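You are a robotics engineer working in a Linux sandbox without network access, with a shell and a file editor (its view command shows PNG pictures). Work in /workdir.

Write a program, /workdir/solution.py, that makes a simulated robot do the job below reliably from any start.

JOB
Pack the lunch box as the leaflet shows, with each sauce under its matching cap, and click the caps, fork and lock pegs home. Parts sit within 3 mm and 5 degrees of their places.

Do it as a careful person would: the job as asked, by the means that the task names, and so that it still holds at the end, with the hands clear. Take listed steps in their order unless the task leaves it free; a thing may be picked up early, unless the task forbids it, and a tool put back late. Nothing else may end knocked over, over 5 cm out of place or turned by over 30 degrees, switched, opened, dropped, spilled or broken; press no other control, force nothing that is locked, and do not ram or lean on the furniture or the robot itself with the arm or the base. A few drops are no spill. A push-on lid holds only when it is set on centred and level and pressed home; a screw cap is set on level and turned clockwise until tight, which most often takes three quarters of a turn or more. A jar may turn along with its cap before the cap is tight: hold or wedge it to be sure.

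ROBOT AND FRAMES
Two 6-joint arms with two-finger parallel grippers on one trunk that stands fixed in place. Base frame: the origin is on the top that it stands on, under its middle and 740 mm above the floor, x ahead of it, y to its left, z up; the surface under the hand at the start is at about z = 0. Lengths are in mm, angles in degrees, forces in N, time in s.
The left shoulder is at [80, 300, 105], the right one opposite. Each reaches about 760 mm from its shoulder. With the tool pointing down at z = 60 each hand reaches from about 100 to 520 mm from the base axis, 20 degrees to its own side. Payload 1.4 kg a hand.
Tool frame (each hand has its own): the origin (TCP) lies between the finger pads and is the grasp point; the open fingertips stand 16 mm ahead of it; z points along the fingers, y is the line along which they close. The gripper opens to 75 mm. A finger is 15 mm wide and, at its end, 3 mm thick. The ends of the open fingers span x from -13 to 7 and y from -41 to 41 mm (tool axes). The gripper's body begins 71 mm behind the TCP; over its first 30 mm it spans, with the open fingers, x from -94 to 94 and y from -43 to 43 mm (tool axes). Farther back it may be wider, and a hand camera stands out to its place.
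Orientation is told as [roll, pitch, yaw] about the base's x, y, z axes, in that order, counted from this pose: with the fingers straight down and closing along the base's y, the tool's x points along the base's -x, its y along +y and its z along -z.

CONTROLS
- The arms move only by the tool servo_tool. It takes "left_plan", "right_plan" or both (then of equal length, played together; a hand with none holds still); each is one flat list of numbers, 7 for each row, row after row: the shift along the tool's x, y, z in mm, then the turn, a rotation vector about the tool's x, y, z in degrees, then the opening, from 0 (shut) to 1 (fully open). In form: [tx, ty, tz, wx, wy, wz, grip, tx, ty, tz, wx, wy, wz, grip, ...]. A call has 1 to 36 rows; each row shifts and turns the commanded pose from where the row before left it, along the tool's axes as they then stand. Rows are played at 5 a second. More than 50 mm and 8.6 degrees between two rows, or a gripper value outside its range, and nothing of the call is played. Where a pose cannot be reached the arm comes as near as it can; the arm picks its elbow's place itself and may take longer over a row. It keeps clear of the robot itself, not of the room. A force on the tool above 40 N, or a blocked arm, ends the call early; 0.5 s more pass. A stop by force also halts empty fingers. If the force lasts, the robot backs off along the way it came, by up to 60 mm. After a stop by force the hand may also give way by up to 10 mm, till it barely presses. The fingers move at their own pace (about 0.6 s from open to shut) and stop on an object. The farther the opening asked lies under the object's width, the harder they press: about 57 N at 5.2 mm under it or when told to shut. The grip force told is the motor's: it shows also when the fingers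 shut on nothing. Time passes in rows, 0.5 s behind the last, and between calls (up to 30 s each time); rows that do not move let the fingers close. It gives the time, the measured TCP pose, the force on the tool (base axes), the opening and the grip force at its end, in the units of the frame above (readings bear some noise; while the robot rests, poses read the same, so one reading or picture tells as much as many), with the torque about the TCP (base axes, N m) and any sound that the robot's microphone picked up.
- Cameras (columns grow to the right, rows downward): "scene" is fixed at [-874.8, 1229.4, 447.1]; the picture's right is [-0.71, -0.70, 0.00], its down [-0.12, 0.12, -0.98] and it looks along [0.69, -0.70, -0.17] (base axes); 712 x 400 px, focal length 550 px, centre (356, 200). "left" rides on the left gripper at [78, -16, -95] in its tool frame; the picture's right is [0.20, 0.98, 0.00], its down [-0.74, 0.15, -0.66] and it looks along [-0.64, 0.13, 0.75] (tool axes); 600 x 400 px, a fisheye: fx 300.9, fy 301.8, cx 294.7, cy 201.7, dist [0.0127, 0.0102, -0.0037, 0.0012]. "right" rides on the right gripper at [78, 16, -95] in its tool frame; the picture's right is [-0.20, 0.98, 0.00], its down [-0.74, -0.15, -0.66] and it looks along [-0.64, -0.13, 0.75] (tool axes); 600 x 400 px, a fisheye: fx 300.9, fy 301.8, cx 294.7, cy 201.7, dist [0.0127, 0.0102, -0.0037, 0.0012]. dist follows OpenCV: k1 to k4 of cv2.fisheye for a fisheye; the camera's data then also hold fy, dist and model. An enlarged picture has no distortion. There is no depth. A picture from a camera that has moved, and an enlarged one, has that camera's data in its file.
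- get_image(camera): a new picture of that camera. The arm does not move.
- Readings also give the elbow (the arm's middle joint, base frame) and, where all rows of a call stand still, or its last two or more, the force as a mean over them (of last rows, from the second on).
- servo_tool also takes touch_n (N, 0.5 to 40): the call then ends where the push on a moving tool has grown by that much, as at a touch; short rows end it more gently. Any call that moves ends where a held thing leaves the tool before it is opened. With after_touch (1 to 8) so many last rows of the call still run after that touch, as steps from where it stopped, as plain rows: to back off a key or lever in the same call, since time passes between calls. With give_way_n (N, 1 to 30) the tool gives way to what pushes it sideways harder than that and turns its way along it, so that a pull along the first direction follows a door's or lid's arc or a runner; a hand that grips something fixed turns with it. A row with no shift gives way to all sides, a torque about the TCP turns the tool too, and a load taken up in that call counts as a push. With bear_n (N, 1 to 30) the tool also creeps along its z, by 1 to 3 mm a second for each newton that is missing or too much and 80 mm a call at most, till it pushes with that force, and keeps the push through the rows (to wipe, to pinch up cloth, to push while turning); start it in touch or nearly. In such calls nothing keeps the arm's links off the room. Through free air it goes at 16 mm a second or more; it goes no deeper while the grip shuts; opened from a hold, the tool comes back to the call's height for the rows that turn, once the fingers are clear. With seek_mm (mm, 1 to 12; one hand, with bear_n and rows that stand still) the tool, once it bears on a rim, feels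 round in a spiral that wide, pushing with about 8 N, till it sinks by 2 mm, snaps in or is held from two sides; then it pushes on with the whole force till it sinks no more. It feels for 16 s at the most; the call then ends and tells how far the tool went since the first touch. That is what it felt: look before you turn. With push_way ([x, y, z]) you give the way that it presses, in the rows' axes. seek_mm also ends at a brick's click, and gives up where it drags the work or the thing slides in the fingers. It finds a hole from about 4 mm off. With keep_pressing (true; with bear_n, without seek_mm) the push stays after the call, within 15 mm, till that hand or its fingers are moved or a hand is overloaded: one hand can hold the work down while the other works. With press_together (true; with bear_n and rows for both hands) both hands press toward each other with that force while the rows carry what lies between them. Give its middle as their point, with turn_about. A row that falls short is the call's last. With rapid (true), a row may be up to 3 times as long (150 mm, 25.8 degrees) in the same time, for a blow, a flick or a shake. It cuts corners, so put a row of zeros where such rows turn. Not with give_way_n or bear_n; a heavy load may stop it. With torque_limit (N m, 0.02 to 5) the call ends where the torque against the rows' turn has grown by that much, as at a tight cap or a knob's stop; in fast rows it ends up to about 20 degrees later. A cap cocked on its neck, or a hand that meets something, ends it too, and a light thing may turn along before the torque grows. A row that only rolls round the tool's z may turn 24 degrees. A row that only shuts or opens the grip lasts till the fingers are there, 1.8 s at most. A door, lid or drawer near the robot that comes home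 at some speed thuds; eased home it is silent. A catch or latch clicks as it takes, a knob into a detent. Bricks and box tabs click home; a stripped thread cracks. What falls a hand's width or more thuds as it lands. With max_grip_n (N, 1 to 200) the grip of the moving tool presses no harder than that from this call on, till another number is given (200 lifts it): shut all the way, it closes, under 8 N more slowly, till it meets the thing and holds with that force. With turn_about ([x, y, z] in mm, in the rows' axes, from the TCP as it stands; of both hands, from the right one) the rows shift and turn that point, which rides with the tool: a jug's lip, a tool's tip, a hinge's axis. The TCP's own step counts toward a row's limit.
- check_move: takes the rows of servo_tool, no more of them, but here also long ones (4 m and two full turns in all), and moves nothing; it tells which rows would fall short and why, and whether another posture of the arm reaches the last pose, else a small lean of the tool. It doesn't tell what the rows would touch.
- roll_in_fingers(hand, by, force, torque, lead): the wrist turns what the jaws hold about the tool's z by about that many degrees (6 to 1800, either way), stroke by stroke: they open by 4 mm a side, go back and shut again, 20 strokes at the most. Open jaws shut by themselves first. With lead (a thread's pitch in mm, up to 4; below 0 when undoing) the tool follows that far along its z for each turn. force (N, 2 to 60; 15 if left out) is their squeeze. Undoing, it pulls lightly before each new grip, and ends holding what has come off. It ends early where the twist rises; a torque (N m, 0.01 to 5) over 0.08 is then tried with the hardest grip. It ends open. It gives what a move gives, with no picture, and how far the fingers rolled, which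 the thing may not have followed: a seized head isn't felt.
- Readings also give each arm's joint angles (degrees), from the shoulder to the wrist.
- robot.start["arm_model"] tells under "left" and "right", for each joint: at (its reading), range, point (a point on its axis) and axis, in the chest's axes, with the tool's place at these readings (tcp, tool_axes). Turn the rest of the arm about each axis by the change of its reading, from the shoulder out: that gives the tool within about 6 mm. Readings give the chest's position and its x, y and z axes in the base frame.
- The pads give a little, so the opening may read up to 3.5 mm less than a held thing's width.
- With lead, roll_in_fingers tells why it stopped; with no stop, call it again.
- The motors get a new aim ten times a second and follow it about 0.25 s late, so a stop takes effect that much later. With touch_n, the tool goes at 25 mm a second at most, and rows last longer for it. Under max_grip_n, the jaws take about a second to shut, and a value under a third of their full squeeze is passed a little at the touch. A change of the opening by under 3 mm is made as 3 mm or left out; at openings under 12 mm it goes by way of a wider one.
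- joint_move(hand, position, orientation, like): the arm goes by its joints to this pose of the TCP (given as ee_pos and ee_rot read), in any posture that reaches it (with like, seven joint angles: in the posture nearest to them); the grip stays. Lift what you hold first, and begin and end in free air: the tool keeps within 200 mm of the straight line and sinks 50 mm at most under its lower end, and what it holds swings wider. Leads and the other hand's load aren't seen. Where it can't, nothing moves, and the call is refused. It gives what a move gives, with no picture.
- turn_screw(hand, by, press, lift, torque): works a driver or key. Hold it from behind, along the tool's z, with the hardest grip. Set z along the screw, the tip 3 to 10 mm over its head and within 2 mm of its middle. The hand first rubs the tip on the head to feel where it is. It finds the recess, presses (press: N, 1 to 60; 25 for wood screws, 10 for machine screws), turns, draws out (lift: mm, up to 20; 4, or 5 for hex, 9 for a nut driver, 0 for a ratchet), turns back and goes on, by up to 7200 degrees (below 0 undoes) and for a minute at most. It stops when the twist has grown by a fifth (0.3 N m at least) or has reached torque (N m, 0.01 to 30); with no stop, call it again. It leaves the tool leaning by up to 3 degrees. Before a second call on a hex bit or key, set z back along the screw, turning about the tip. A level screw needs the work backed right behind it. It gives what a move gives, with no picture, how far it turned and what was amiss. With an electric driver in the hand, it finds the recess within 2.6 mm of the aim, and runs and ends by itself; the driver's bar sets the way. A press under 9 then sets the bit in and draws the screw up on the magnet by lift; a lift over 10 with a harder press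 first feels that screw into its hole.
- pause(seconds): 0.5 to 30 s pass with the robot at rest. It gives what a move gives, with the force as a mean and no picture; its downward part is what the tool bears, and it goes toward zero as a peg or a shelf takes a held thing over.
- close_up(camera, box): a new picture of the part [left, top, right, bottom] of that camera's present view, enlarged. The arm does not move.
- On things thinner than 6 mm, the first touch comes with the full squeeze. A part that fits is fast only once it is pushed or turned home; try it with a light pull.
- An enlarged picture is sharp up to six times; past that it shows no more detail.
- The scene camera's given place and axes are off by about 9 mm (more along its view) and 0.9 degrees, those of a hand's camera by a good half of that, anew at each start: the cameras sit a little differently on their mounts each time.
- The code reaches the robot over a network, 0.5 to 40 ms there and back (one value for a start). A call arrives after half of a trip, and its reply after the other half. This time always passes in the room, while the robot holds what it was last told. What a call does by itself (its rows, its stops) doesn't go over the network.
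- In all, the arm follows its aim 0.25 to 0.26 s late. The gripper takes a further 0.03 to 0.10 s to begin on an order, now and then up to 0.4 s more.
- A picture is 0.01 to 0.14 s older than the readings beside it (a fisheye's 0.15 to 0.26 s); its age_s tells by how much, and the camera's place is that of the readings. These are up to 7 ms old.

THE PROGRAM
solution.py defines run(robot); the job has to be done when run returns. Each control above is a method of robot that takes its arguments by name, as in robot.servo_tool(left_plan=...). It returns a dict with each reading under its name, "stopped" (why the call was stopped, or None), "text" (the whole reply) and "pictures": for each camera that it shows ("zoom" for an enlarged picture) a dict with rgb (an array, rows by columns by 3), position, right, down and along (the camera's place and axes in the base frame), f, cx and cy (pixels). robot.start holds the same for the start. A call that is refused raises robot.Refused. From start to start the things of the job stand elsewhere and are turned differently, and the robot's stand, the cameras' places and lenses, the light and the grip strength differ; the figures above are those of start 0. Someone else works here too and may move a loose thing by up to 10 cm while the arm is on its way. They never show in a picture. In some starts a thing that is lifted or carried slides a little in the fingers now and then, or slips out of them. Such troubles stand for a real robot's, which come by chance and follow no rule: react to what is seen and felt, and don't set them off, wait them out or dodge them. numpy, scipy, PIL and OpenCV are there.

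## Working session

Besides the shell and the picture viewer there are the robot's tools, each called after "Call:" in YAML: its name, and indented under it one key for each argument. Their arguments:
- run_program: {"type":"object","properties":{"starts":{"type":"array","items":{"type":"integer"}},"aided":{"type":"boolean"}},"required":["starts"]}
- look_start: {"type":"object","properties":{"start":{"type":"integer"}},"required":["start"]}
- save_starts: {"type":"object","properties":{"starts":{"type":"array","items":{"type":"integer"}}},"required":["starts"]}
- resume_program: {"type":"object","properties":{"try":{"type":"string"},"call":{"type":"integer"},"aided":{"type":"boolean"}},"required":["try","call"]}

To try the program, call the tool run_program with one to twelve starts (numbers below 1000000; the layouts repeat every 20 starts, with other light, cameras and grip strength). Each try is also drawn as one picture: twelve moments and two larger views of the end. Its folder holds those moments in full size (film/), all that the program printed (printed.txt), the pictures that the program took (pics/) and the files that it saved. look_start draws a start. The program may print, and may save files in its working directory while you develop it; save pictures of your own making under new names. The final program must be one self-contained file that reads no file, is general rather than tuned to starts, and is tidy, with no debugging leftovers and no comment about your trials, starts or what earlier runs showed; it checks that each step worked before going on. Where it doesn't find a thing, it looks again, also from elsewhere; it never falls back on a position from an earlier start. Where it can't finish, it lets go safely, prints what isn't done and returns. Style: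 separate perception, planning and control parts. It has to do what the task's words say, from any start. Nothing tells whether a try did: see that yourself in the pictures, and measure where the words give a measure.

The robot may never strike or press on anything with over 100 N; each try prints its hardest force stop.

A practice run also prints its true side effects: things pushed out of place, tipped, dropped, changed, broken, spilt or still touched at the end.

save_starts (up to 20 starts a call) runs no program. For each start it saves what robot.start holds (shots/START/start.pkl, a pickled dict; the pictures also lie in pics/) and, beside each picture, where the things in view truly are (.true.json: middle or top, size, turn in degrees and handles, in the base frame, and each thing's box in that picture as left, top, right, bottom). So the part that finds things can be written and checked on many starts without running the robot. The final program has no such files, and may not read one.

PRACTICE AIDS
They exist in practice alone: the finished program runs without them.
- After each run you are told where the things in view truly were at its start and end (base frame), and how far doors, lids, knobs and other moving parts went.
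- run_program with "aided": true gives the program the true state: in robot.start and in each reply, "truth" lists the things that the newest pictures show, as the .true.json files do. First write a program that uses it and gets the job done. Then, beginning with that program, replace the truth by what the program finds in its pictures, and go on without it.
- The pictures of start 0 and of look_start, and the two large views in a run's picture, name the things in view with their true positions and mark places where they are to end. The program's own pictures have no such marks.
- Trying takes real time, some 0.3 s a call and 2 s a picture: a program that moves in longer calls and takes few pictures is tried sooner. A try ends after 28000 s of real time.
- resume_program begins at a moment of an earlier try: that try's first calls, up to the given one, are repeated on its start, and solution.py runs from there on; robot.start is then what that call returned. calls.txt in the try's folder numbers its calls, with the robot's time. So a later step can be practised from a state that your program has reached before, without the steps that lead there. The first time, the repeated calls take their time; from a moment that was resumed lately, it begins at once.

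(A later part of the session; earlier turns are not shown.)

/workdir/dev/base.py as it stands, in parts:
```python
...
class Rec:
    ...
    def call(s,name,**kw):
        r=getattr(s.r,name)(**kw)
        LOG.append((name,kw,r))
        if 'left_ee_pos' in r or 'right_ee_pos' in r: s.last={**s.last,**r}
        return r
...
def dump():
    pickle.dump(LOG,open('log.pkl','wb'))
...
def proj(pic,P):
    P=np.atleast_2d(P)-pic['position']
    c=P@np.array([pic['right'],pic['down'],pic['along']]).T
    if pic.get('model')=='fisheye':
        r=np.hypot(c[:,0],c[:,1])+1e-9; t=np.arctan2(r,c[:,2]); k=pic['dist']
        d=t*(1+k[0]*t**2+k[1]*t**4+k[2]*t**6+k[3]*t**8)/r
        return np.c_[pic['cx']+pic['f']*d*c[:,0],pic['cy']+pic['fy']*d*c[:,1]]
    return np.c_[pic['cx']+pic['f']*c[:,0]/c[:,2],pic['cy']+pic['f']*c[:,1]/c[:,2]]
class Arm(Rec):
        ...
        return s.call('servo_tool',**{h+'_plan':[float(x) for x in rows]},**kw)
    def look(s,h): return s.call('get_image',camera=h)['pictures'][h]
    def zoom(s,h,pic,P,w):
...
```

View /workdir/pics/m.png

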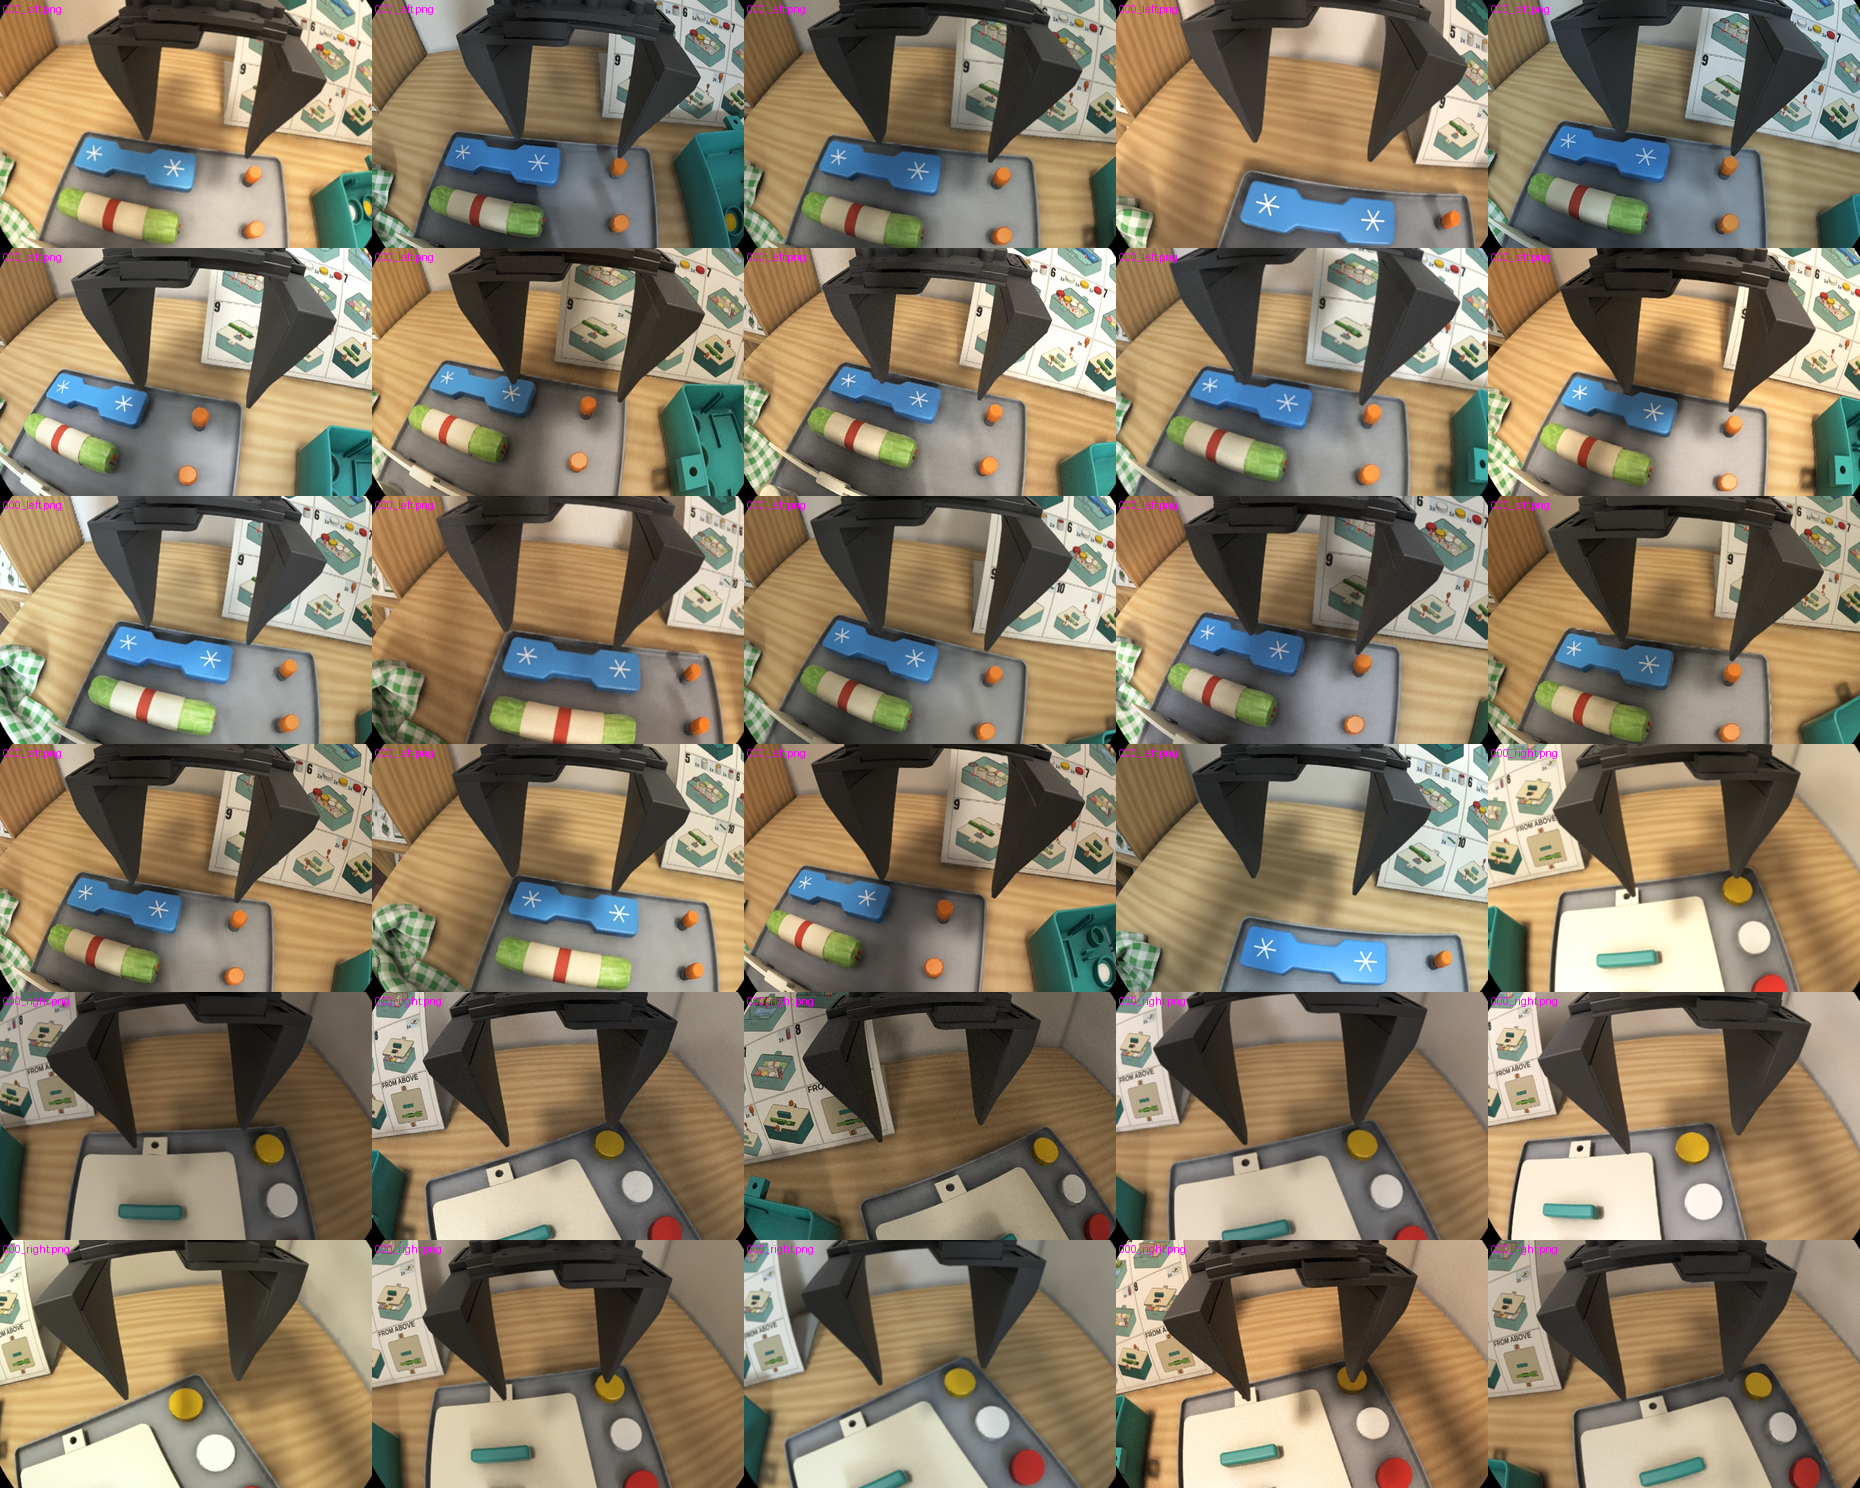

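```bash
cd /workdir; cat > dev/core.py <<'EOF'
import cv2
import numpy as np
from scipy.spatial import ConvexHull
from scipy.spatial.transform import Rotation


def turn(vector):
    """Rotation matrix of a rotation vector in degrees."""
    return cv2.Rodrigues(np.radians(np.asarray(vector, float)))[0]


def turn_of(matrix):
    """Rotation vector, in degrees, of a rotation matrix."""
    return np.degrees(Rotation.from_matrix(matrix).as_rotvec())


def pose(place=(0, 0, 0), axes=np.eye(3)):
    frame = np.eye(4)
    frame[:3, :3], frame[:3, 3] = axes, place
    return frame


def flat_pose(x, y, z, yaw=0.0):
    return pose((x, y, z), turn((0, 0, yaw)))


def small_pose(six):
    return pose(six[:3], turn(six[3:]))


def six_of(frame):
    return np.r_[frame[:3, 3], turn_of(frame[:3, :3])]


def inverse(frame):
    return pose(-frame[:3, :3].T @ frame[:3, 3], frame[:3, :3].T)


def carry(frame, points):
    return np.asarray(points, float) @ frame[:3, :3].T + frame[:3, 3]


def yaw_of(frame):
    return np.degrees(np.arctan2(frame[1, 0], frame[0, 0]))


def wrap(angle, period=360.0):
    return (angle + period / 2) % period - period / 2


class Solid:
    """A convex body of one colour, the hull of the given corners."""

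    def __init__(self, corners, colour):
        self.corners, self.colour = np.asarray(corners, float), colour
        hull = ConvexHull(self.corners)
        self.middle = self.corners[hull.vertices].mean(0)
        self.faces = hull.equations
        self.planes = np.unique(hull.equations.round(5), axis=0)
        face, side = np.nonzero(np.arange(len(hull.simplices))[:, None] < hull.neighbors)
        self.between = np.c_[face, hull.neighbors[face, side]]
        self.edges = np.c_[hull.simplices[face, (side + 1) % 3], hull.simplices[face, (side + 2) % 3]]

    def outline(self, eye, spacing):
        """Points on the outline seen from eye, and the outward direction at each."""
        front = self.faces[:, :3] @ eye + self.faces[:, 3] > 0
        edges = self.edges[front[self.between[:, 0]] != front[self.between[:, 1]]]
        if not len(edges):
            return np.zeros((0, 3)), np.zeros((0, 3))
        a, b = self.corners[edges[:, 0]] - eye, self.corners[edges[:, 1]] - eye
        out = np.cross(a, b)
        span = np.linalg.norm(out, axis=1)
        out *= (-np.sign(out @ (self.middle - eye)) / (span + 1e-9))[:, None]
        span = np.arctan2(span, (a * b).sum(1))
        ends = np.cumsum(span)
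        at = np.arange(spacing / 2, ends[-1], spacing)
        edge = np.searchsorted(ends, at)
        share = ((ends[edge] - at) / span[edge])[:, None]
        return eye + a[edge] * share + b[edge] * (1 - share), out[edge]

    def entry(self, eye, points):
        """How far toward each point (1 at the point) a ray from eye enters; inf if it misses."""
        above = self.planes[:, :3] @ eye + self.planes[:, 3]
        rate = (points - eye) @ self.planes[:, :3].T
        cross = -above / np.where(np.abs(rate) < 1e-9, 1e-9, rate)
        near = np.where(rate < 0, cross, 0).max(1).clip(0)
        far = np.where(rate >= 0, cross, np.inf).min(1)
        return np.where(near < far, near, np.inf)


def rounded(x0, x1, y0, y1, radius, steps=4):
    angles = np.linspace(0, np.pi / 2, steps + 1)
    centres = [(x1 - radius, y1 - radius), (x0 + radius, y1 - radius), (x0 + radius, y0 + radius), (x1 - radius, y0 + radius)]
    return np.concatenate([c + radius * np.c_[np.cos(angles + i * np.pi / 2), np.sin(angles + i * np.pi / 2)] for i, c in enumerate(centres)])


def level(ring, z):
    return np.c_[ring, np.full(len(ring), z)]


def block(x0, x1, y0, y1, z0, z1, colour, radius=0.0, bevel=0.0):
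    """An upright block with rounded corners and bevelled top and bottom edges."""
    rings = [level(rounded(x0 + cut, x1 - cut, y0 + cut, y1 - cut, max(radius - cut, 0)), z)
             for cut, z in ((bevel, z0), (0, z0 + bevel), (0, z1 - bevel), (bevel, z1))]
    return Solid(np.unique(np.concatenate(rings).round(4), axis=0), colour)


def lathe(profile, colour, x=0.0, y=0.0, sides=28):
    """An upright round body from (radius, height) pairs."""
    angles = np.arange(sides) * 2 * np.pi / sides
    ring = np.c_[np.cos(angles), np.sin(angles)]
    return Solid(np.concatenate([level((x, y) + radius * ring, z) for radius, z in profile]), colour)


def ramp(value, low, high):
    return np.clip((value - low) / (high - low), 0, 1)


def likeness(rgb, colour):
    """How much, from 0 to 1, each pixel looks like the named colour."""
    r, g, b = np.moveaxis(np.log(rgb + 12.0), -1, 0)
    red, blue = r - g, b - g
    if colour == "teal":
        return ramp(-red, 0.12, 0.35) * ramp(blue, -0.42, -0.25) * ramp(-blue, -0.25, -0.12)
    if colour == "red":
        return ramp(red, 0.35, 0.65) * ramp(blue, -0.45, -0.28)
    if colour == "yellow":
        return ramp(-blue, 0.6, 0.95) * ramp(-red, -0.55, -0.4) * ramp(red, -0.1, 0.0)
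    if colour == "blue":
        return ramp(-red, 0.2, 0.45) * ramp(blue, 0.05, 0.2)
    if colour == "green":
        return ramp(-red, 0.0, 0.12) * ramp(-blue, 0.35, 0.6)
    if colour == "orange":
        return ramp(red, 0.3, 0.5) * ramp(-blue, 0.2, 0.45)
    if colour == "dark":
        return ramp(-np.abs(red), -0.35, -0.2) * ramp(-np.abs(blue), -0.35, -0.2) * ramp(-g, -4.9, -4.3)
    if colour == "white":
        return ramp(-np.abs(red), -0.25, -0.15) * ramp(-np.abs(blue), -0.38, -0.25) * ramp(g, 4.4, 5.0)
    raise KeyError(colour)


class View:
    """A picture with its lens."""

    def __init__(self, picture):
        self.rgb = cv2.GaussianBlur(picture["rgb"].astype(np.float32), (0, 0), 0.7)
        self.focal = np.array([picture["f"], picture.get("fy", picture["f"])])
        self.centre = np.array([picture["cx"], picture["cy"]]) - 0.5
        self.bend = picture["dist"] if picture.get("model") == "fisheye" else None
        self.stated = pose(picture["position"], Rotation.from_matrix(np.c_[picture["right"], picture["down"], picture["along"]]).as_matrix())

    def pixels(self, points):
        x, z = points[..., :2], points[..., 2]
        if self.bend is None:
            return self.centre + self.focal * x / np.maximum(z, 1e-3)[..., None]
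        off = np.linalg.norm(x, axis=-1) + 1e-9
        angle = np.arctan2(off, z)
        bent = angle * np.polyval(np.r_[self.bend[::-1], 1], np.minimum(angle, 1.5) ** 2)
        return self.centre + self.focal * x * (bent / off)[..., None]

    def rays(self, pixels):
        x = (np.asarray(pixels, float) - self.centre) / self.focal
        bent = np.linalg.norm(x, axis=-1) + 1e-9
        angle = np.arctan(bent) if self.bend is None else bent
        for _ in range(0 if self.bend is None else 5):
            angle = bent / np.polyval(np.r_[self.bend[::-1], 1], angle ** 2)
        return np.concatenate([x * (np.sin(angle) / bent)[..., None], np.cos(angle)[..., None]], -1)

    def shows(self, pixels, margin=4):
        size = np.array(self.rgb.shape[1::-1])
        inside = ((pixels >= margin) & (pixels <= size - 1 - margin)).all(-1)
        if self.bend is not None:
            inside &= np.linalg.norm(pixels - self.centre, axis=-1) < 322 - margin
        return inside

    def colours(self, pixels):
        pixels = pixels.astype(np.float32)
        return cv2.remap(self.rgb, pixels[..., 0], pixels[..., 1], cv2.INTER_LINEAR, borderMode=cv2.BORDER_REPLICATE)

    def edges(self, pixels, normals, colour, reach):
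        """The outward offset of the colour's border near each pixel, and how clear it is."""
        steps = np.arange(-reach - 3, reach + 3.1, 0.5)
        rgb = self.colours(pixels[:, None] + steps[None, :, None] * normals[:, None])
        change = rgb[:, 7:-5] - rgb[:, 5:-7]
        grey = change.mean(-1)
        slope = np.sqrt(grey ** 2 + 3 * ((change - grey[..., None]) ** 2).mean(-1))
        like = likeness(rgb, colour)
        inner, outer = (like[:, :-12] + like[:, 2:-10]) / 2, (like[:, 12:] + like[:, 10:-2]) / 2
        contrast = (inner - outer).clip(0)
        if colour == "white":
            contrast = np.maximum(contrast, inner * ramp(np.log((rgb[:, 1:-11, 1] + 12) / (rgb[:, 11:-1, 1] + 12)), 0.05, 0.35))
        if colour == "dark":
            contrast = np.maximum(contrast, inner * ramp(np.log((rgb[:, 11:-1, 1] + 12) / (rgb[:, 1:-11, 1] + 12)), 0.15, 0.6))
        peak = np.zeros_like(slope, bool)
        peak[:, 1:-1] = (slope[:, 1:-1] >= slope[:, :-2]) & (slope[:, 1:-1] > slope[:, 2:])
        steps = steps[6:-6]
        clear = contrast * peak * ramp(slope, 1.5, 6)
        best = (clear * slope ** 0.3 * (1 - 0.4 * (steps / reach) ** 2)).argmax(1).clip(1, len(steps) - 2)
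        row = np.arange(len(best))
        before, at, after = slope[row, best - 1], slope[row, best], slope[row, best + 1]
        fine = (0.25 * (after - before) / np.maximum(2 * at - before - after, 1e-6)).clip(-0.25, 0.25)
        return steps[best] + fine, clear[row, best]


def contour(view, solids, frame, others=(), spacing=4.0):
    """Visible outline samples of a thing at frame (camera axes), as points, outward ways and colours.

    others lists (solids, frame) of the things that may hide it."""
    eye = inverse(frame)[:3, 3]
    found = [(*solid.outline(eye, spacing / view.focal[0]), solid.colour) for solid in solids if solid.colour]
    points, out = np.concatenate([f[0] for f in found]), np.concatenate([f[1] for f in found])
    colours = np.concatenate([[f[2]] * len(f[0]) for f in found])
    keep = view.shows(view.pixels(carry(frame, points)))
    points, out, colours = points[keep], out[keep], colours[keep]
    distance = np.linalg.norm(points - eye, axis=1)
    pixel = out * (distance / view.focal[0])[:, None]
    keep = np.ones(len(points), bool)
    for group, there in ((solids, frame), *others):
        change = inverse(there) @ frame
        origin = carry(change, eye)
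        margin = 0 if group is solids and there is frame else 3.5
        outer, inner = carry(change, points + pixel * max(margin, 2.5)), carry(change, points - pixel * max(margin, 0.5))
        for solid in group:
            behind = solid.entry(origin, outer)
            keep &= ~(np.isfinite(behind) & (colours == solid.colour))
            keep &= np.minimum(behind, solid.entry(origin, inner)) > 1 - 4.0 / distance - 3.0 * (colours == solid.colour)
    return points[keep], out[keep], colours[keep]


def measure(view, solids, frame, others, reach, spacing=4.0):
    """Outline points with their picture normals, the pixels where they are found, and weights."""
    points, out, colours = contour(view, solids, frame, others, spacing)
    pixels = view.pixels(carry(frame, points))
    along = np.cross(out, points - inverse(frame)[:3, 3])
    tangent = view.pixels(carry(frame, points + along * 1e-3)) - pixels
    normals = tangent[:, ::-1] * (1, -1) / (np.linalg.norm(tangent, axis=1)[:, None] + 1e-12)
    normals *= np.sign(((view.pixels(carry(frame, points + out * 0.1)) - pixels) * normals).sum(1))[:, None]
    offsets, weights = np.zeros(len(points)), np.zeros(len(points))
    for colour in set(colours):
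        mine = colours == colour
        offsets[mine], weights[mine] = view.edges(pixels[mine], normals[mine], colour, reach)
    return points, normals, pixels + normals * offsets[:, None], ramp(weights, 0.1, 0.6)
EOF
cat > dev/geo.py <<'EOF'
import sys,pickle; sys.path.insert(0,'/workdir/dev')
from core import *
from scipy.optimize import least_squares
from PIL import Image
def load(run):
    """list of (hand, View, tool pose, reading dict)"""
    out=[];last=None
    for n,k,r in pickle.load(open(f'/workdir/runs/{run}/log.pkl','rb')):
        if 'left_ee_pos' in r: last=r
        for c,p in r.get('pictures',{}).items():
            cam=k.get('camera',c)
            out.append(dict(cam=cam,zoom=c=='zoom',view=View(p),rd=last,pic=p,truth=r.get('truth')))
    return out
def overlay(view,sets,scale=1,base=None):
    im=cv2.resize((base if base is not None else view.rgb).clip(0,255).astype(np.uint8),None,fx=scale,fy=scale,interpolation=cv2.INTER_CUBIC)
    for px,col in sets:
        for u,v in px:
            if abs(u)<5000 and abs(v)<5000: cv2.circle(im,(int(((u+.5)*scale-.5)*16),int(((v+.5)*scale-.5)*16)),14,col,-1,cv2.LINE_AA,4)
    return im
def sheet(ims,cols,out):
    h=max(i.shape[0] for i in ims);w=max(i.shape[1] for i in ims)
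    W=np.zeros((h*((len(ims)+cols-1)//cols),w*cols,3),np.uint8)
    for k,i in enumerate(ims): W[h*(k//cols):h*(k//cols)+i.shape[0],w*(k%cols):w*(k%cols)+i.shape[1]]=i
    Image.fromarray(W).save(out)
def fit6(view,solids,T,others=(),reaches=(30,20,12,8,5,3,2)):
    for reach in reaches:
        P,N,M,W=measure(view,solids,T,others,reach)
        f=lambda x:((view.pixels(carry(T@small_pose(x),P))-M)*N).sum(1)*W
        x=least_squares(lambda x:np.r_[f(x),x/20],np.zeros(6),loss='cauchy',f_scale=max(0.4,reach/6)).x
        r=f(x)
        T=T@small_pose(x)
    return T,r[W>0.5],W
def ortho(view,T,z,x0,x1,y0,y1,s=4):
    X,Y=np.meshgrid(np.arange(x0,x1,1/s),np.arange(y1,y0,-1/s))
    px=view.pixels(carry(T,np.stack([X,Y,np.full_like(X,z)],-1)))
    return view.colours(px)*view.shows(px,0)[...,None]
def grid(im,x0,y1,s,step=10):
    im=np.ascontiguousarray(im.clip(0,255).astype(np.uint8)); o=im.copy()
    for x in np.arange(np.ceil(x0/step)*step,x0+im.shape[1]/s,step):
        u=int(round((x-x0)*s)); cv2.line(o,(u,0),(u,im.shape[0]),(255,255,255),1); cv2.putText(im,str(int(x)),(u+1,12),0,0.4,(255,0,255),1)
    for y in np.arange(np.floor(y1/step)*step,y1-im.shape[0]/s,-step):
        v=int(round((y1-y)*s)); cv2.line(o,(0,v),(im.shape[1],v),(255,255,255),1); cv2.putText(im,str(int(y)),(1,v-2),0,0.4,(255,0,255),1)
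    return cv2.addWeighted(im,0.8,o,0.2,0)
EOF
cat > dev/g1.py <<'EOF'
from geo import *
def box(d):
    s=[block(-95,95,-d['hw'],d['hw'],0,66,'teal',d['r'],d['bev'])]
    for sg in(1,-1): s.append(block(-d['ew'],d['ew'],*sorted((sg*70,sg*99)),d['ez0'],d['ez1'],'teal'))
    return s
def discs(d):
    return [lathe([(d['dr'],d['dz']-.05),(d['dr'],d['dz'])],c,d['dx']+d['dp']*i,d['dy']) for i,c in enumerate(('red','yellow','white'))]
d=dict(hw=75,r=8,bev=1,ew=13,ez0=58,ez1=66,dr=13,dz=3.3,dx=-68,dp=46,dy=-40)
V=[v for v in load('006_start4') if v['zoom']][:7]+[v for v in load('007_start4') if v['zoom']][-2:]
B=flat_pose(254,19,0,108)
ims=[]
for v in V:
    w=v['view'];T0=inverse(w.stated)@B
    T,r,W=fit6(w,box(d),T0)
    v['T']=T
    print(np.round(six_of(inverse(w.stated)@B@inverse(T)),1),len(r),np.median(abs(r)).round(2))
    ims.append(overlay(w,[(w.pixels(carry(T,contour(w,box(d),T)[0])),(255,0,0)),(w.pixels(carry(T,contour(w,discs(d),T)[0])),(0,0,255))]))
sheet(ims[:3]+ims[-3:],3,'/workdir/pics/m.png')
EOF
cd dev && python3 g1.py
```

```text
[ 9.4  4.   2.5  1.  -3.2  4.9] 300 0.15
[12.   4.9  2.4  1.6 -3.4  4.5] 269 0.11
[16.1  3.4  1.9  1.6 -4.3  3.7] 272 0.17
[15.9 -0.2  0.1  1.  -4.7  3.3] 280 0.12
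[ 8.  -3.7 -1.5  0.3 -3.4  4.5] 227 0.12
[12.1  0.1  0.9  0.7 -4.4  3.7] 280 0.35
[15.8  0.6  0.3  1.  -4.8  3.5] 277 0.16
[ 8.4  1.5  1.9  0.2 -3.   4.9] 277 0.11
[ 5.  -3.4 -0.4 -0.7 -2.3  5.7] 192 0.24
```

View /workdir/pics/m.png

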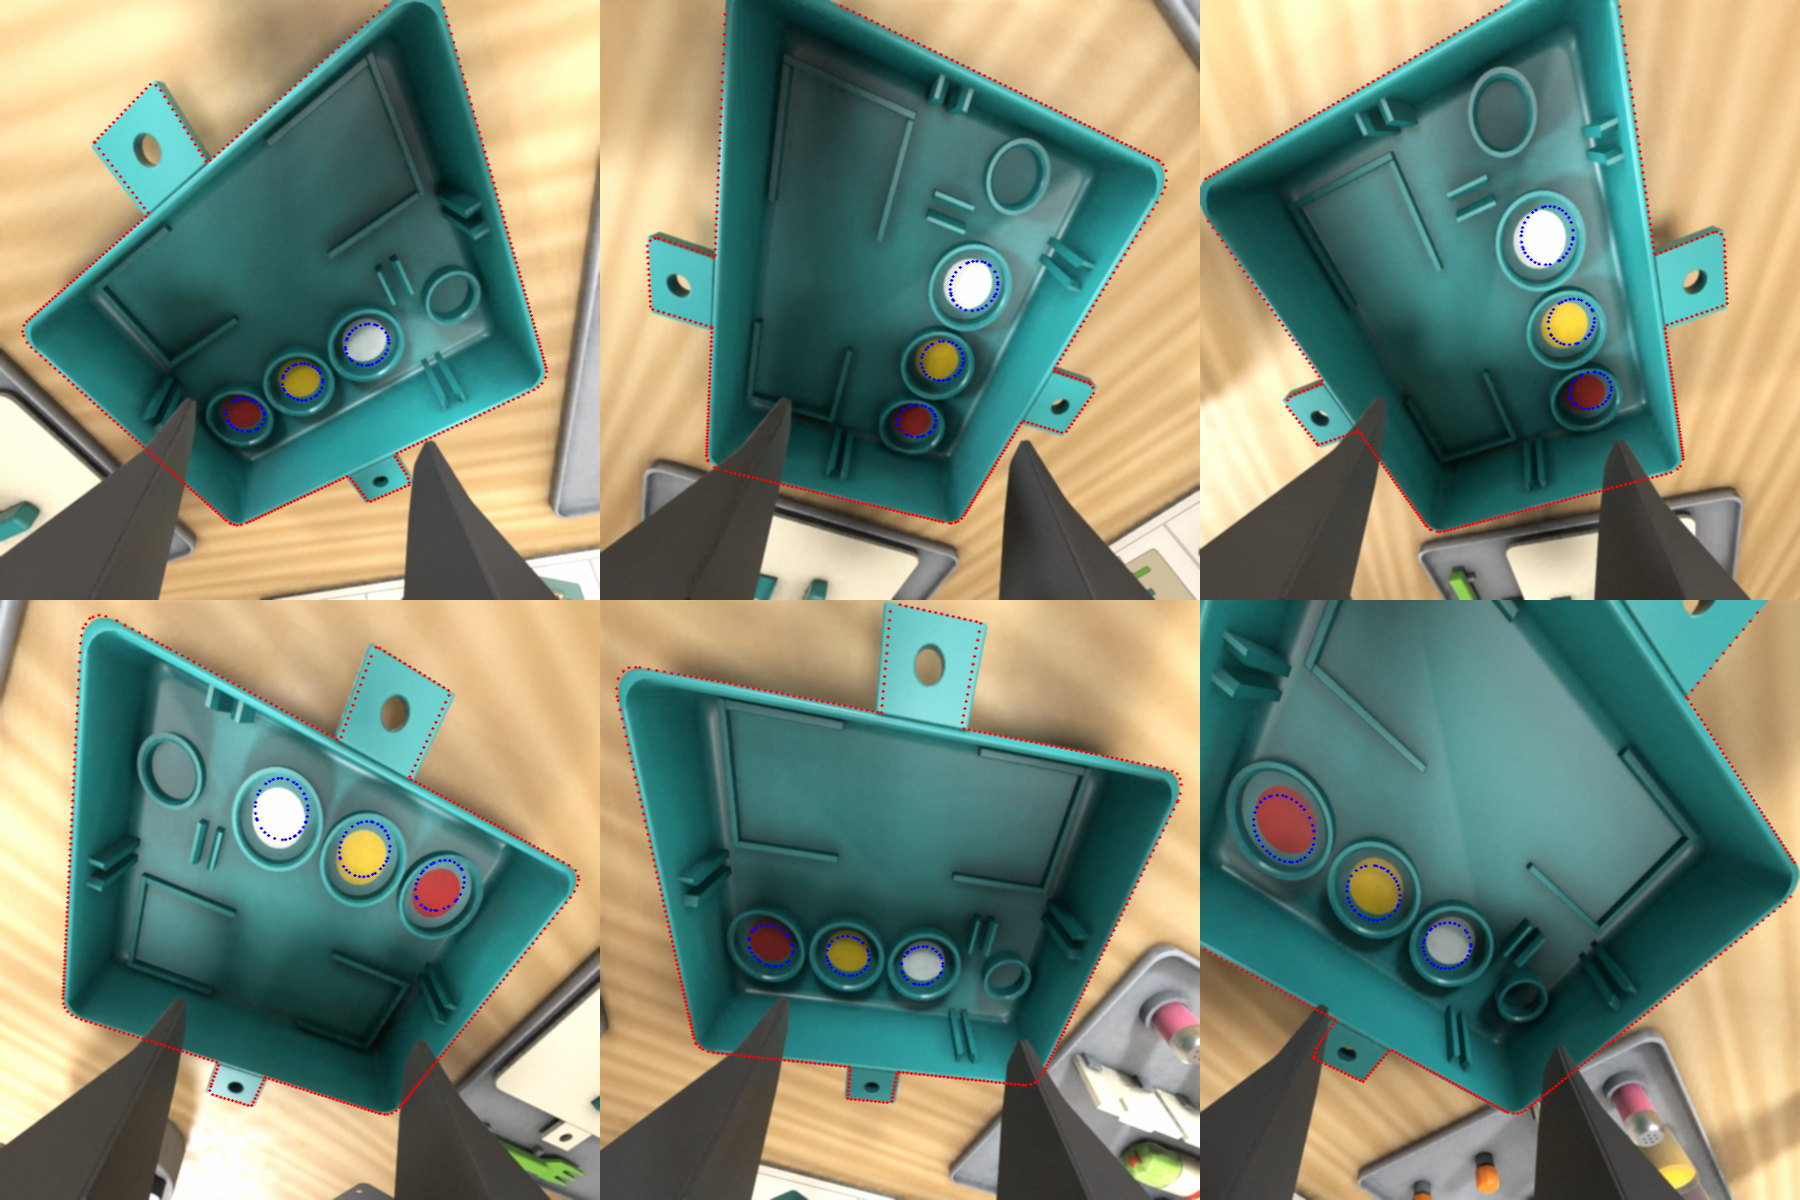

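```bash
cd /workdir; cat >> dev/geo.py <<'EOF'
from scipy.spatial import cKDTree
def outline_px(view,solids,T,others=(),spacing=1.5):
    points,out,col=contour(view,solids,T,others,spacing)
    if len(points)==0: return np.zeros((0,2)),np.zeros((0,2)),points
    pixels=view.pixels(carry(T,points))
    along=np.cross(out,points-inverse(T)[:3,3])
    t=view.pixels(carry(T,points+along*1e-3))-pixels
    n=t[:,::-1]*(1,-1)/np.linalg.norm(t,axis=1)[:,None]
    n*=np.sign(((view.pixels(carry(T,points+out*.1))-pixels)*n).sum(1))[:,None]
    return pixels,n,points
def bundle(V,groups,d,free,reaches=(8,5,3,3,2,2),others=None,fixpose=False,sig=None,verbose=True,ppri=None):
    """groups(d,v) -> list of (solids, local frame); v['T'] is camera<-reference"""
    d=dict(d); d0=dict(d); sig=sig or {}
    for reach in reaches:
        rows=[];rhs=[];nv=len(V);nf=len(free)
        for i,v in enumerate(V):
            w=v['view'];T=v['T']
            G=groups(d,v); Gd=[groups({**d,k:d[k]+0.2},v) for k in free]
            ext=others(d,v) if others else []
            for gi,(S,F) in enumerate(G):
                oth=ext+[(s2,T@F2) for gj,(s2,F2) in enumerate(G) if gj!=gi and s2[0].colour!='hole' and not getattr(s2[0],'thin',0) and not getattr(S[0],'thin',0)]
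                TF=T@F
                try: P,N,M,W=measure(w,S,TF,oth,reach)
                except ValueError: continue
                k=W>0.3;P,N,M,W=P[k],N[k],M[k],W[k]
                if len(P)<3: continue
                Pr=carry(F,P)
                f=lambda x:((w.pixels(carry(T@small_pose(x),Pr))-M)*N).sum(1)
                r=f(np.zeros(6));J=np.zeros((len(r),6*nv+nf))
                if not fixpose:
                    for j in range(6): J[:,6*i+j]=(f(np.eye(6)[j]*.01)-r)/.01
                p0=w.pixels(carry(TF,P))
                for j,kk in enumerate(free):
                    S2,F2=Gd[j][gi]
                    if np.allclose(F2,F) and all(a.corners.shape==b.corners.shape and np.allclose(a.corners,b.corners) for a,b in zip(S,S2)): continue
                    px,n,_=outline_px(w,S2,T@F2)
                    if len(px)==0: continue
                    dist,ix=cKDTree(np.c_[px,n*3]).query(np.c_[p0,N*3])
                    J[:,6*nv+j]=np.where(dist<3,((px[ix]-p0)*n[ix]).sum(1),0)/.2
                rows.append(J*W[:,None]);rhs.append(r*W)
        J=np.concatenate(rows);r=np.concatenate(rhs)
        pw=np.r_[np.tile(np.ones(6)/10,nv),[1/sig.get(k,3.) for k in free]]
        p0=np.r_[np.zeros(6*nv),[d[k]-d0[k] for k in free]]
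        x=np.zeros(J.shape[1])
        for _ in range(8):
            e=r+J@x;ww=1/(1+(e/max(.35,reach/6))**2)
            H=(J.T*ww)@J+np.diag(pw**2)
            x=-np.linalg.solve(H,(J.T*ww)@r+pw**2*p0)
        for i,v in enumerate(V): v['T']=v['T']@small_pose(x[6*i:6*i+6])
        for j,k in enumerate(free): d[k]+=x[6*nv+j]
        e=r+J@x
    sd=np.sqrt(np.diag(np.linalg.inv(H)))[6*nv:]*0.5
    if verbose: print('n',len(e),'med',np.median(abs(e)).round(3),'p90',np.percentile(abs(e),90).round(2),' '.join(f'{k}={d[k]:.2f}({s:.2f})' for k,s in zip(free,sd)))
    return d
def thin(S):
    for s in S: s.thin=1
    return S
EOF
cat > dev/g1.py <<'EOF'
from geo import *
def box(d):
    s=[block(-95,95,-d['hw'],d['hw'],d['z0'],66,'teal',d['r'],d['bev'])]
    for sg in(1,-1): s.append(block(-d['ew'],d['ew'],*sorted((sg*70,sg*d['ey'])),d['ez0'],d['ez1'],'teal'))
    return s
def discs(d):
    return thin([lathe([(d['dr'],d['dz']-.05),(d['dr'],d['dz'])],c,d['dx']+d['dp']*i,d['dy']) for i,c in enumerate(('red','yellow','white'))])
d=dict(hw=75,r=9,bev=1,ew=14,ez0=58,ez1=66,dr=13,dz=3.3,dx=-68,dp=46,dy=-38,ey=99,z0=0)
V=[v for v in load('006_start4') if v['cam']=='left']; V=V[0:14]+[v for v in load('007_start4') if v['cam']=='left'][-4:]
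B=flat_pose(254,19,0,108)
for v in V:
    w=v['view'];v['T']=fit6(w,box(d),inverse(w.stated)@B)[0]
Z=[v for v in V if v['zoom']]
d=bundle(Z,lambda d,v:[(box(d),np.eye(4)),(discs(d),np.eye(4))],d,['hw','r','bev','ew','ez0','ez1','dr','dz','dx','dp','dy','ey'])
F=[v for v in V if not v['zoom']]
d2=bundle(F,lambda d,v:[(box(d),np.eye(4)),(discs(d),np.eye(4))],d,['hw','r','bev','ew','ez0','ez1','dr','dz','dx','dp','dy','ey'])
d2=bundle(F,lambda d,v:[(box(d),np.eye(4)),(discs(d),np.eye(4))],d,[])
for a,b in zip(F,Z): print(np.round(six_of(inverse(b['view'].stated)@B@inverse(b['T'])),1),np.round(six_of(a['T']@inverse(b['T'])),2))
pickle.dump(V,open('/workdir/dev/boxviews.pkl','wb'))
EOF
cd dev && time python3 g1.py
```

```text
n 3058 med 0.124 p90 0.36 hw=74.94(0.01) r=9.78(0.06) bev=1.35(0.40) ew=14.89(0.02) ez0=55.94(0.43) ez1=65.18(0.40) dr=13.04(0.01) dz=4.13(0.39) dx=-67.90(0.04) dp=45.95(0.02) dy=-35.98(0.02) ey=98.97(0.03)
n 2099 med 0.131 p90 0.38 hw=74.84(0.03) r=9.77(0.15) bev=1.36(0.40) ew=14.77(0.06) ez0=55.85(0.52) ez1=65.39(0.42) dr=13.03(0.02) dz=4.09(0.39) dx=-67.94(0.07) dp=45.97(0.04) dy=-35.89(0.04) ey=98.81(0.12)
n 2105 med 0.128 p90 0.39 
[ 9.7  3.6  2.8  1.  -3.2  4.9] [-2.0049e+02 -1.2739e+02 -1.4475e+02 -1.4000e-01 -1.6920e+01  2.0270e+01]
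[12.6  4.6  2.8  1.6 -3.5  4.4] [ 48.11  20.8   16.69   0.65 -25.15  29.67]
[15.7  3.2  2.2  1.6 -4.2  3.8] [ 49.32  17.67  18.98   1.35 -26.29  30.12]
[15.8 -0.1  0.5  1.  -4.7  3.4] [ 49.52  15.85  13.27   0.22 -25.91  30.44]
[15.4 -1.8  0.5  0.5 -4.9  3.2] [ 34.65   7.71   6.85   0.1  -16.78  19.03]
[15.4 -1.6  1.2  0.3 -5.   3.2] [13.    5.18  4.18  0.47 -7.65  9.13]
[ 7.8  1.3  2.3  0.2 -2.9  5. ] [  14.45  119.01   98.22    1.86 -106.61  123.52]
[ 8.9 -1.9  1.  -0.3 -3.1  5.2] [  20.59   76.39   97.24   -1.27 -107.42  125.81]
real	0m11.251s
user	0m12.832s
sys	0m0.456s
```

```bash
cd /workdir/dev; cat > g2.py <<'EOF'
from geo import *
V=pickle.load(open('boxviews.pkl','rb'));Z=[v for v in V if v['zoom']]
def comp(z,x0,x1,y0,y1,s):
    return np.median([ortho(v['view'],v['T'],z,x0,x1,y0,y1,s) for v in Z],axis=0)
def best_z(x0,x1,y0,y1,zs):
    out=[]
    for z in zs:
        G=[]
        for v in Z:
            o=np.log(ortho(v['view'],v['T'],z,x0,x1,y0,y1,3)[...,1]+10)
            g=np.hypot(cv2.Sobel(o,-1,1,0),cv2.Sobel(o,-1,0,1)); G.append(g.clip(0,1))
        out.append((np.mean(G,0)**2).mean()/np.mean(np.array(G)**2))
    return ' '.join(f'{z}:{o:.3f}' for z,o in zip(zs,out))
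print('potring',best_z(0,48,-60,-12,range(2,16)))
print('shring',best_z(58,90,-52,-20,range(2,20)))
print('floorslot',best_z(44,62,-28,-2,range(2,24,1)))
print('ice',best_z(40,84,8,20,range(2,16)))
print('slotR',best_z(82,91,-8,12,range(36,66,2)))
print('slotF',best_z(44,62,-71,-62,range(36,66,2)))
sheet([grid(comp(9,-100,100,-80,80,7)*1.3,-100,80,7)],1,'/workdir/pics/m.png')
EOF
python3 g2.py
```

```text
potring 2:0.697 3:0.732 4:0.759 5:0.761 6:0.744 7:0.727 8:0.716 9:0.707 10:0.706 11:0.715 12:0.735 13:0.762 14:0.768 15:0.734
shring 2:0.651 3:0.664 4:0.679 5:0.694 6:0.705 7:0.708 8:0.706 9:0.705 10:0.706 11:0.710 12:0.720 13:0.733 14:0.751 15:0.781 16:0.788 17:0.746 18:0.694 19:0.660
floorslot 2:0.698 3:0.704 4:0.705 5:0.708 6:0.716 7:0.726 8:0.730 9:0.729 10:0.731 11:0.730 12:0.729 13:0.738 14:0.761 15:0.796 16:0.800 17:0.754 18:0.700 19:0.670 20:0.650 21:0.632 22:0.612 23:0.601
ice 2:0.758 3:0.779 4:0.768 5:0.768 6:0.770 7:0.731 8:0.685 9:0.682 10:0.703 11:0.684 12:0.625 13:0.572 14:0.551 15:0.543
slotR 36:0.685 38:0.686 40:0.689 42:0.688 44:0.692 46:0.703 48:0.718 50:0.759 52:0.756 54:0.794 56:0.756 58:0.718 60:0.678 62:0.643 64:0.596
slotF 36:0.614 38:0.616 40:0.621 42:0.620 44:0.613 46:0.619 48:0.638 50:0.640 52:0.638 54:0.659 56:0.617 58:0.586 60:0.547 62:0.498 64:0.458
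```

View /workdir/pics/m.png

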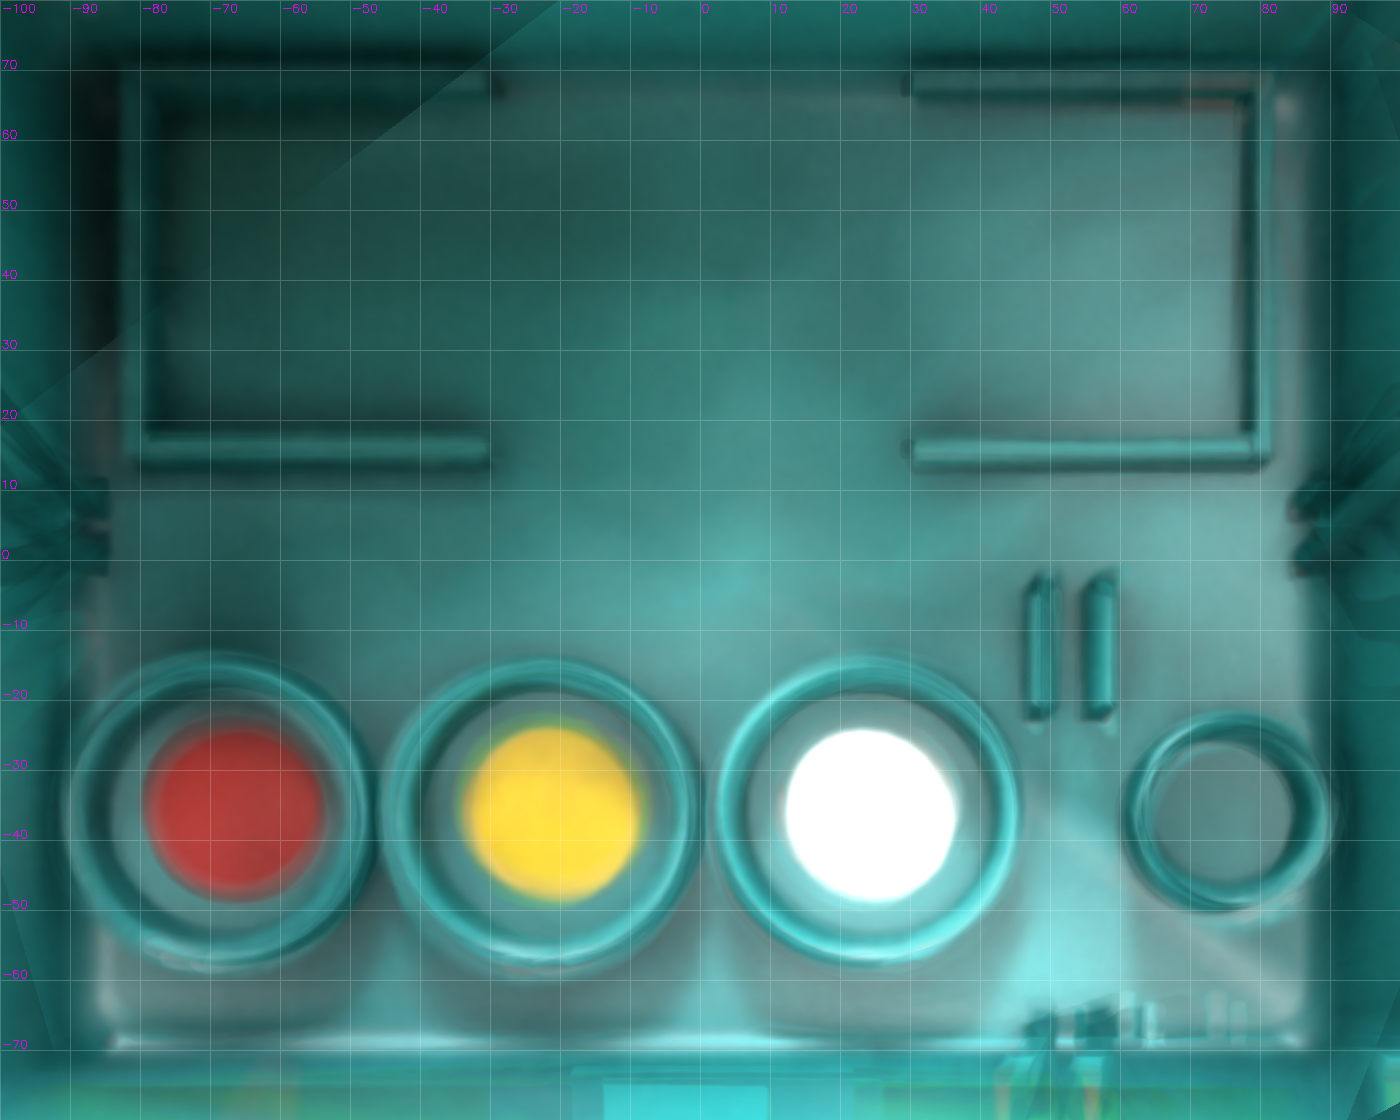

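```bash
cd /workdir/dev; cat > g2.py <<'EOF'
from geo import *
V=pickle.load(open('boxviews.pkl','rb'));Z=[v for v in V if v['zoom']]
def comp(z,x0,y0,n=30,s=15,k=None):
    A=np.array([ortho(v['view'],v['T'],z,x0,x0+n,y0,y0+n,s) for v in (Z if k is None else [Z[i] for i in k])])
    m=(A.sum(-1,keepdims=True)>0)
    a=(A*m).sum(0)/m.sum(0).clip(1)
    g=a[...,1];g=(g-np.percentile(g,1))/(np.percentile(g,99)-np.percentile(g,1))*255
    return grid(np.dstack([g]*3),x0,y0+n,s,2)
sheet([comp(54,70,-10),comp(54,38,-80),comp(15.6,38,-28),comp(15.6,60,-51),comp(13.7,20,-51),comp(65.3,-15,72),comp(10,60,5),comp(65.5,70,50)],4,'/workdir/pics/m.png')
EOF
python3 g2.py
```

```text
(no output)
```

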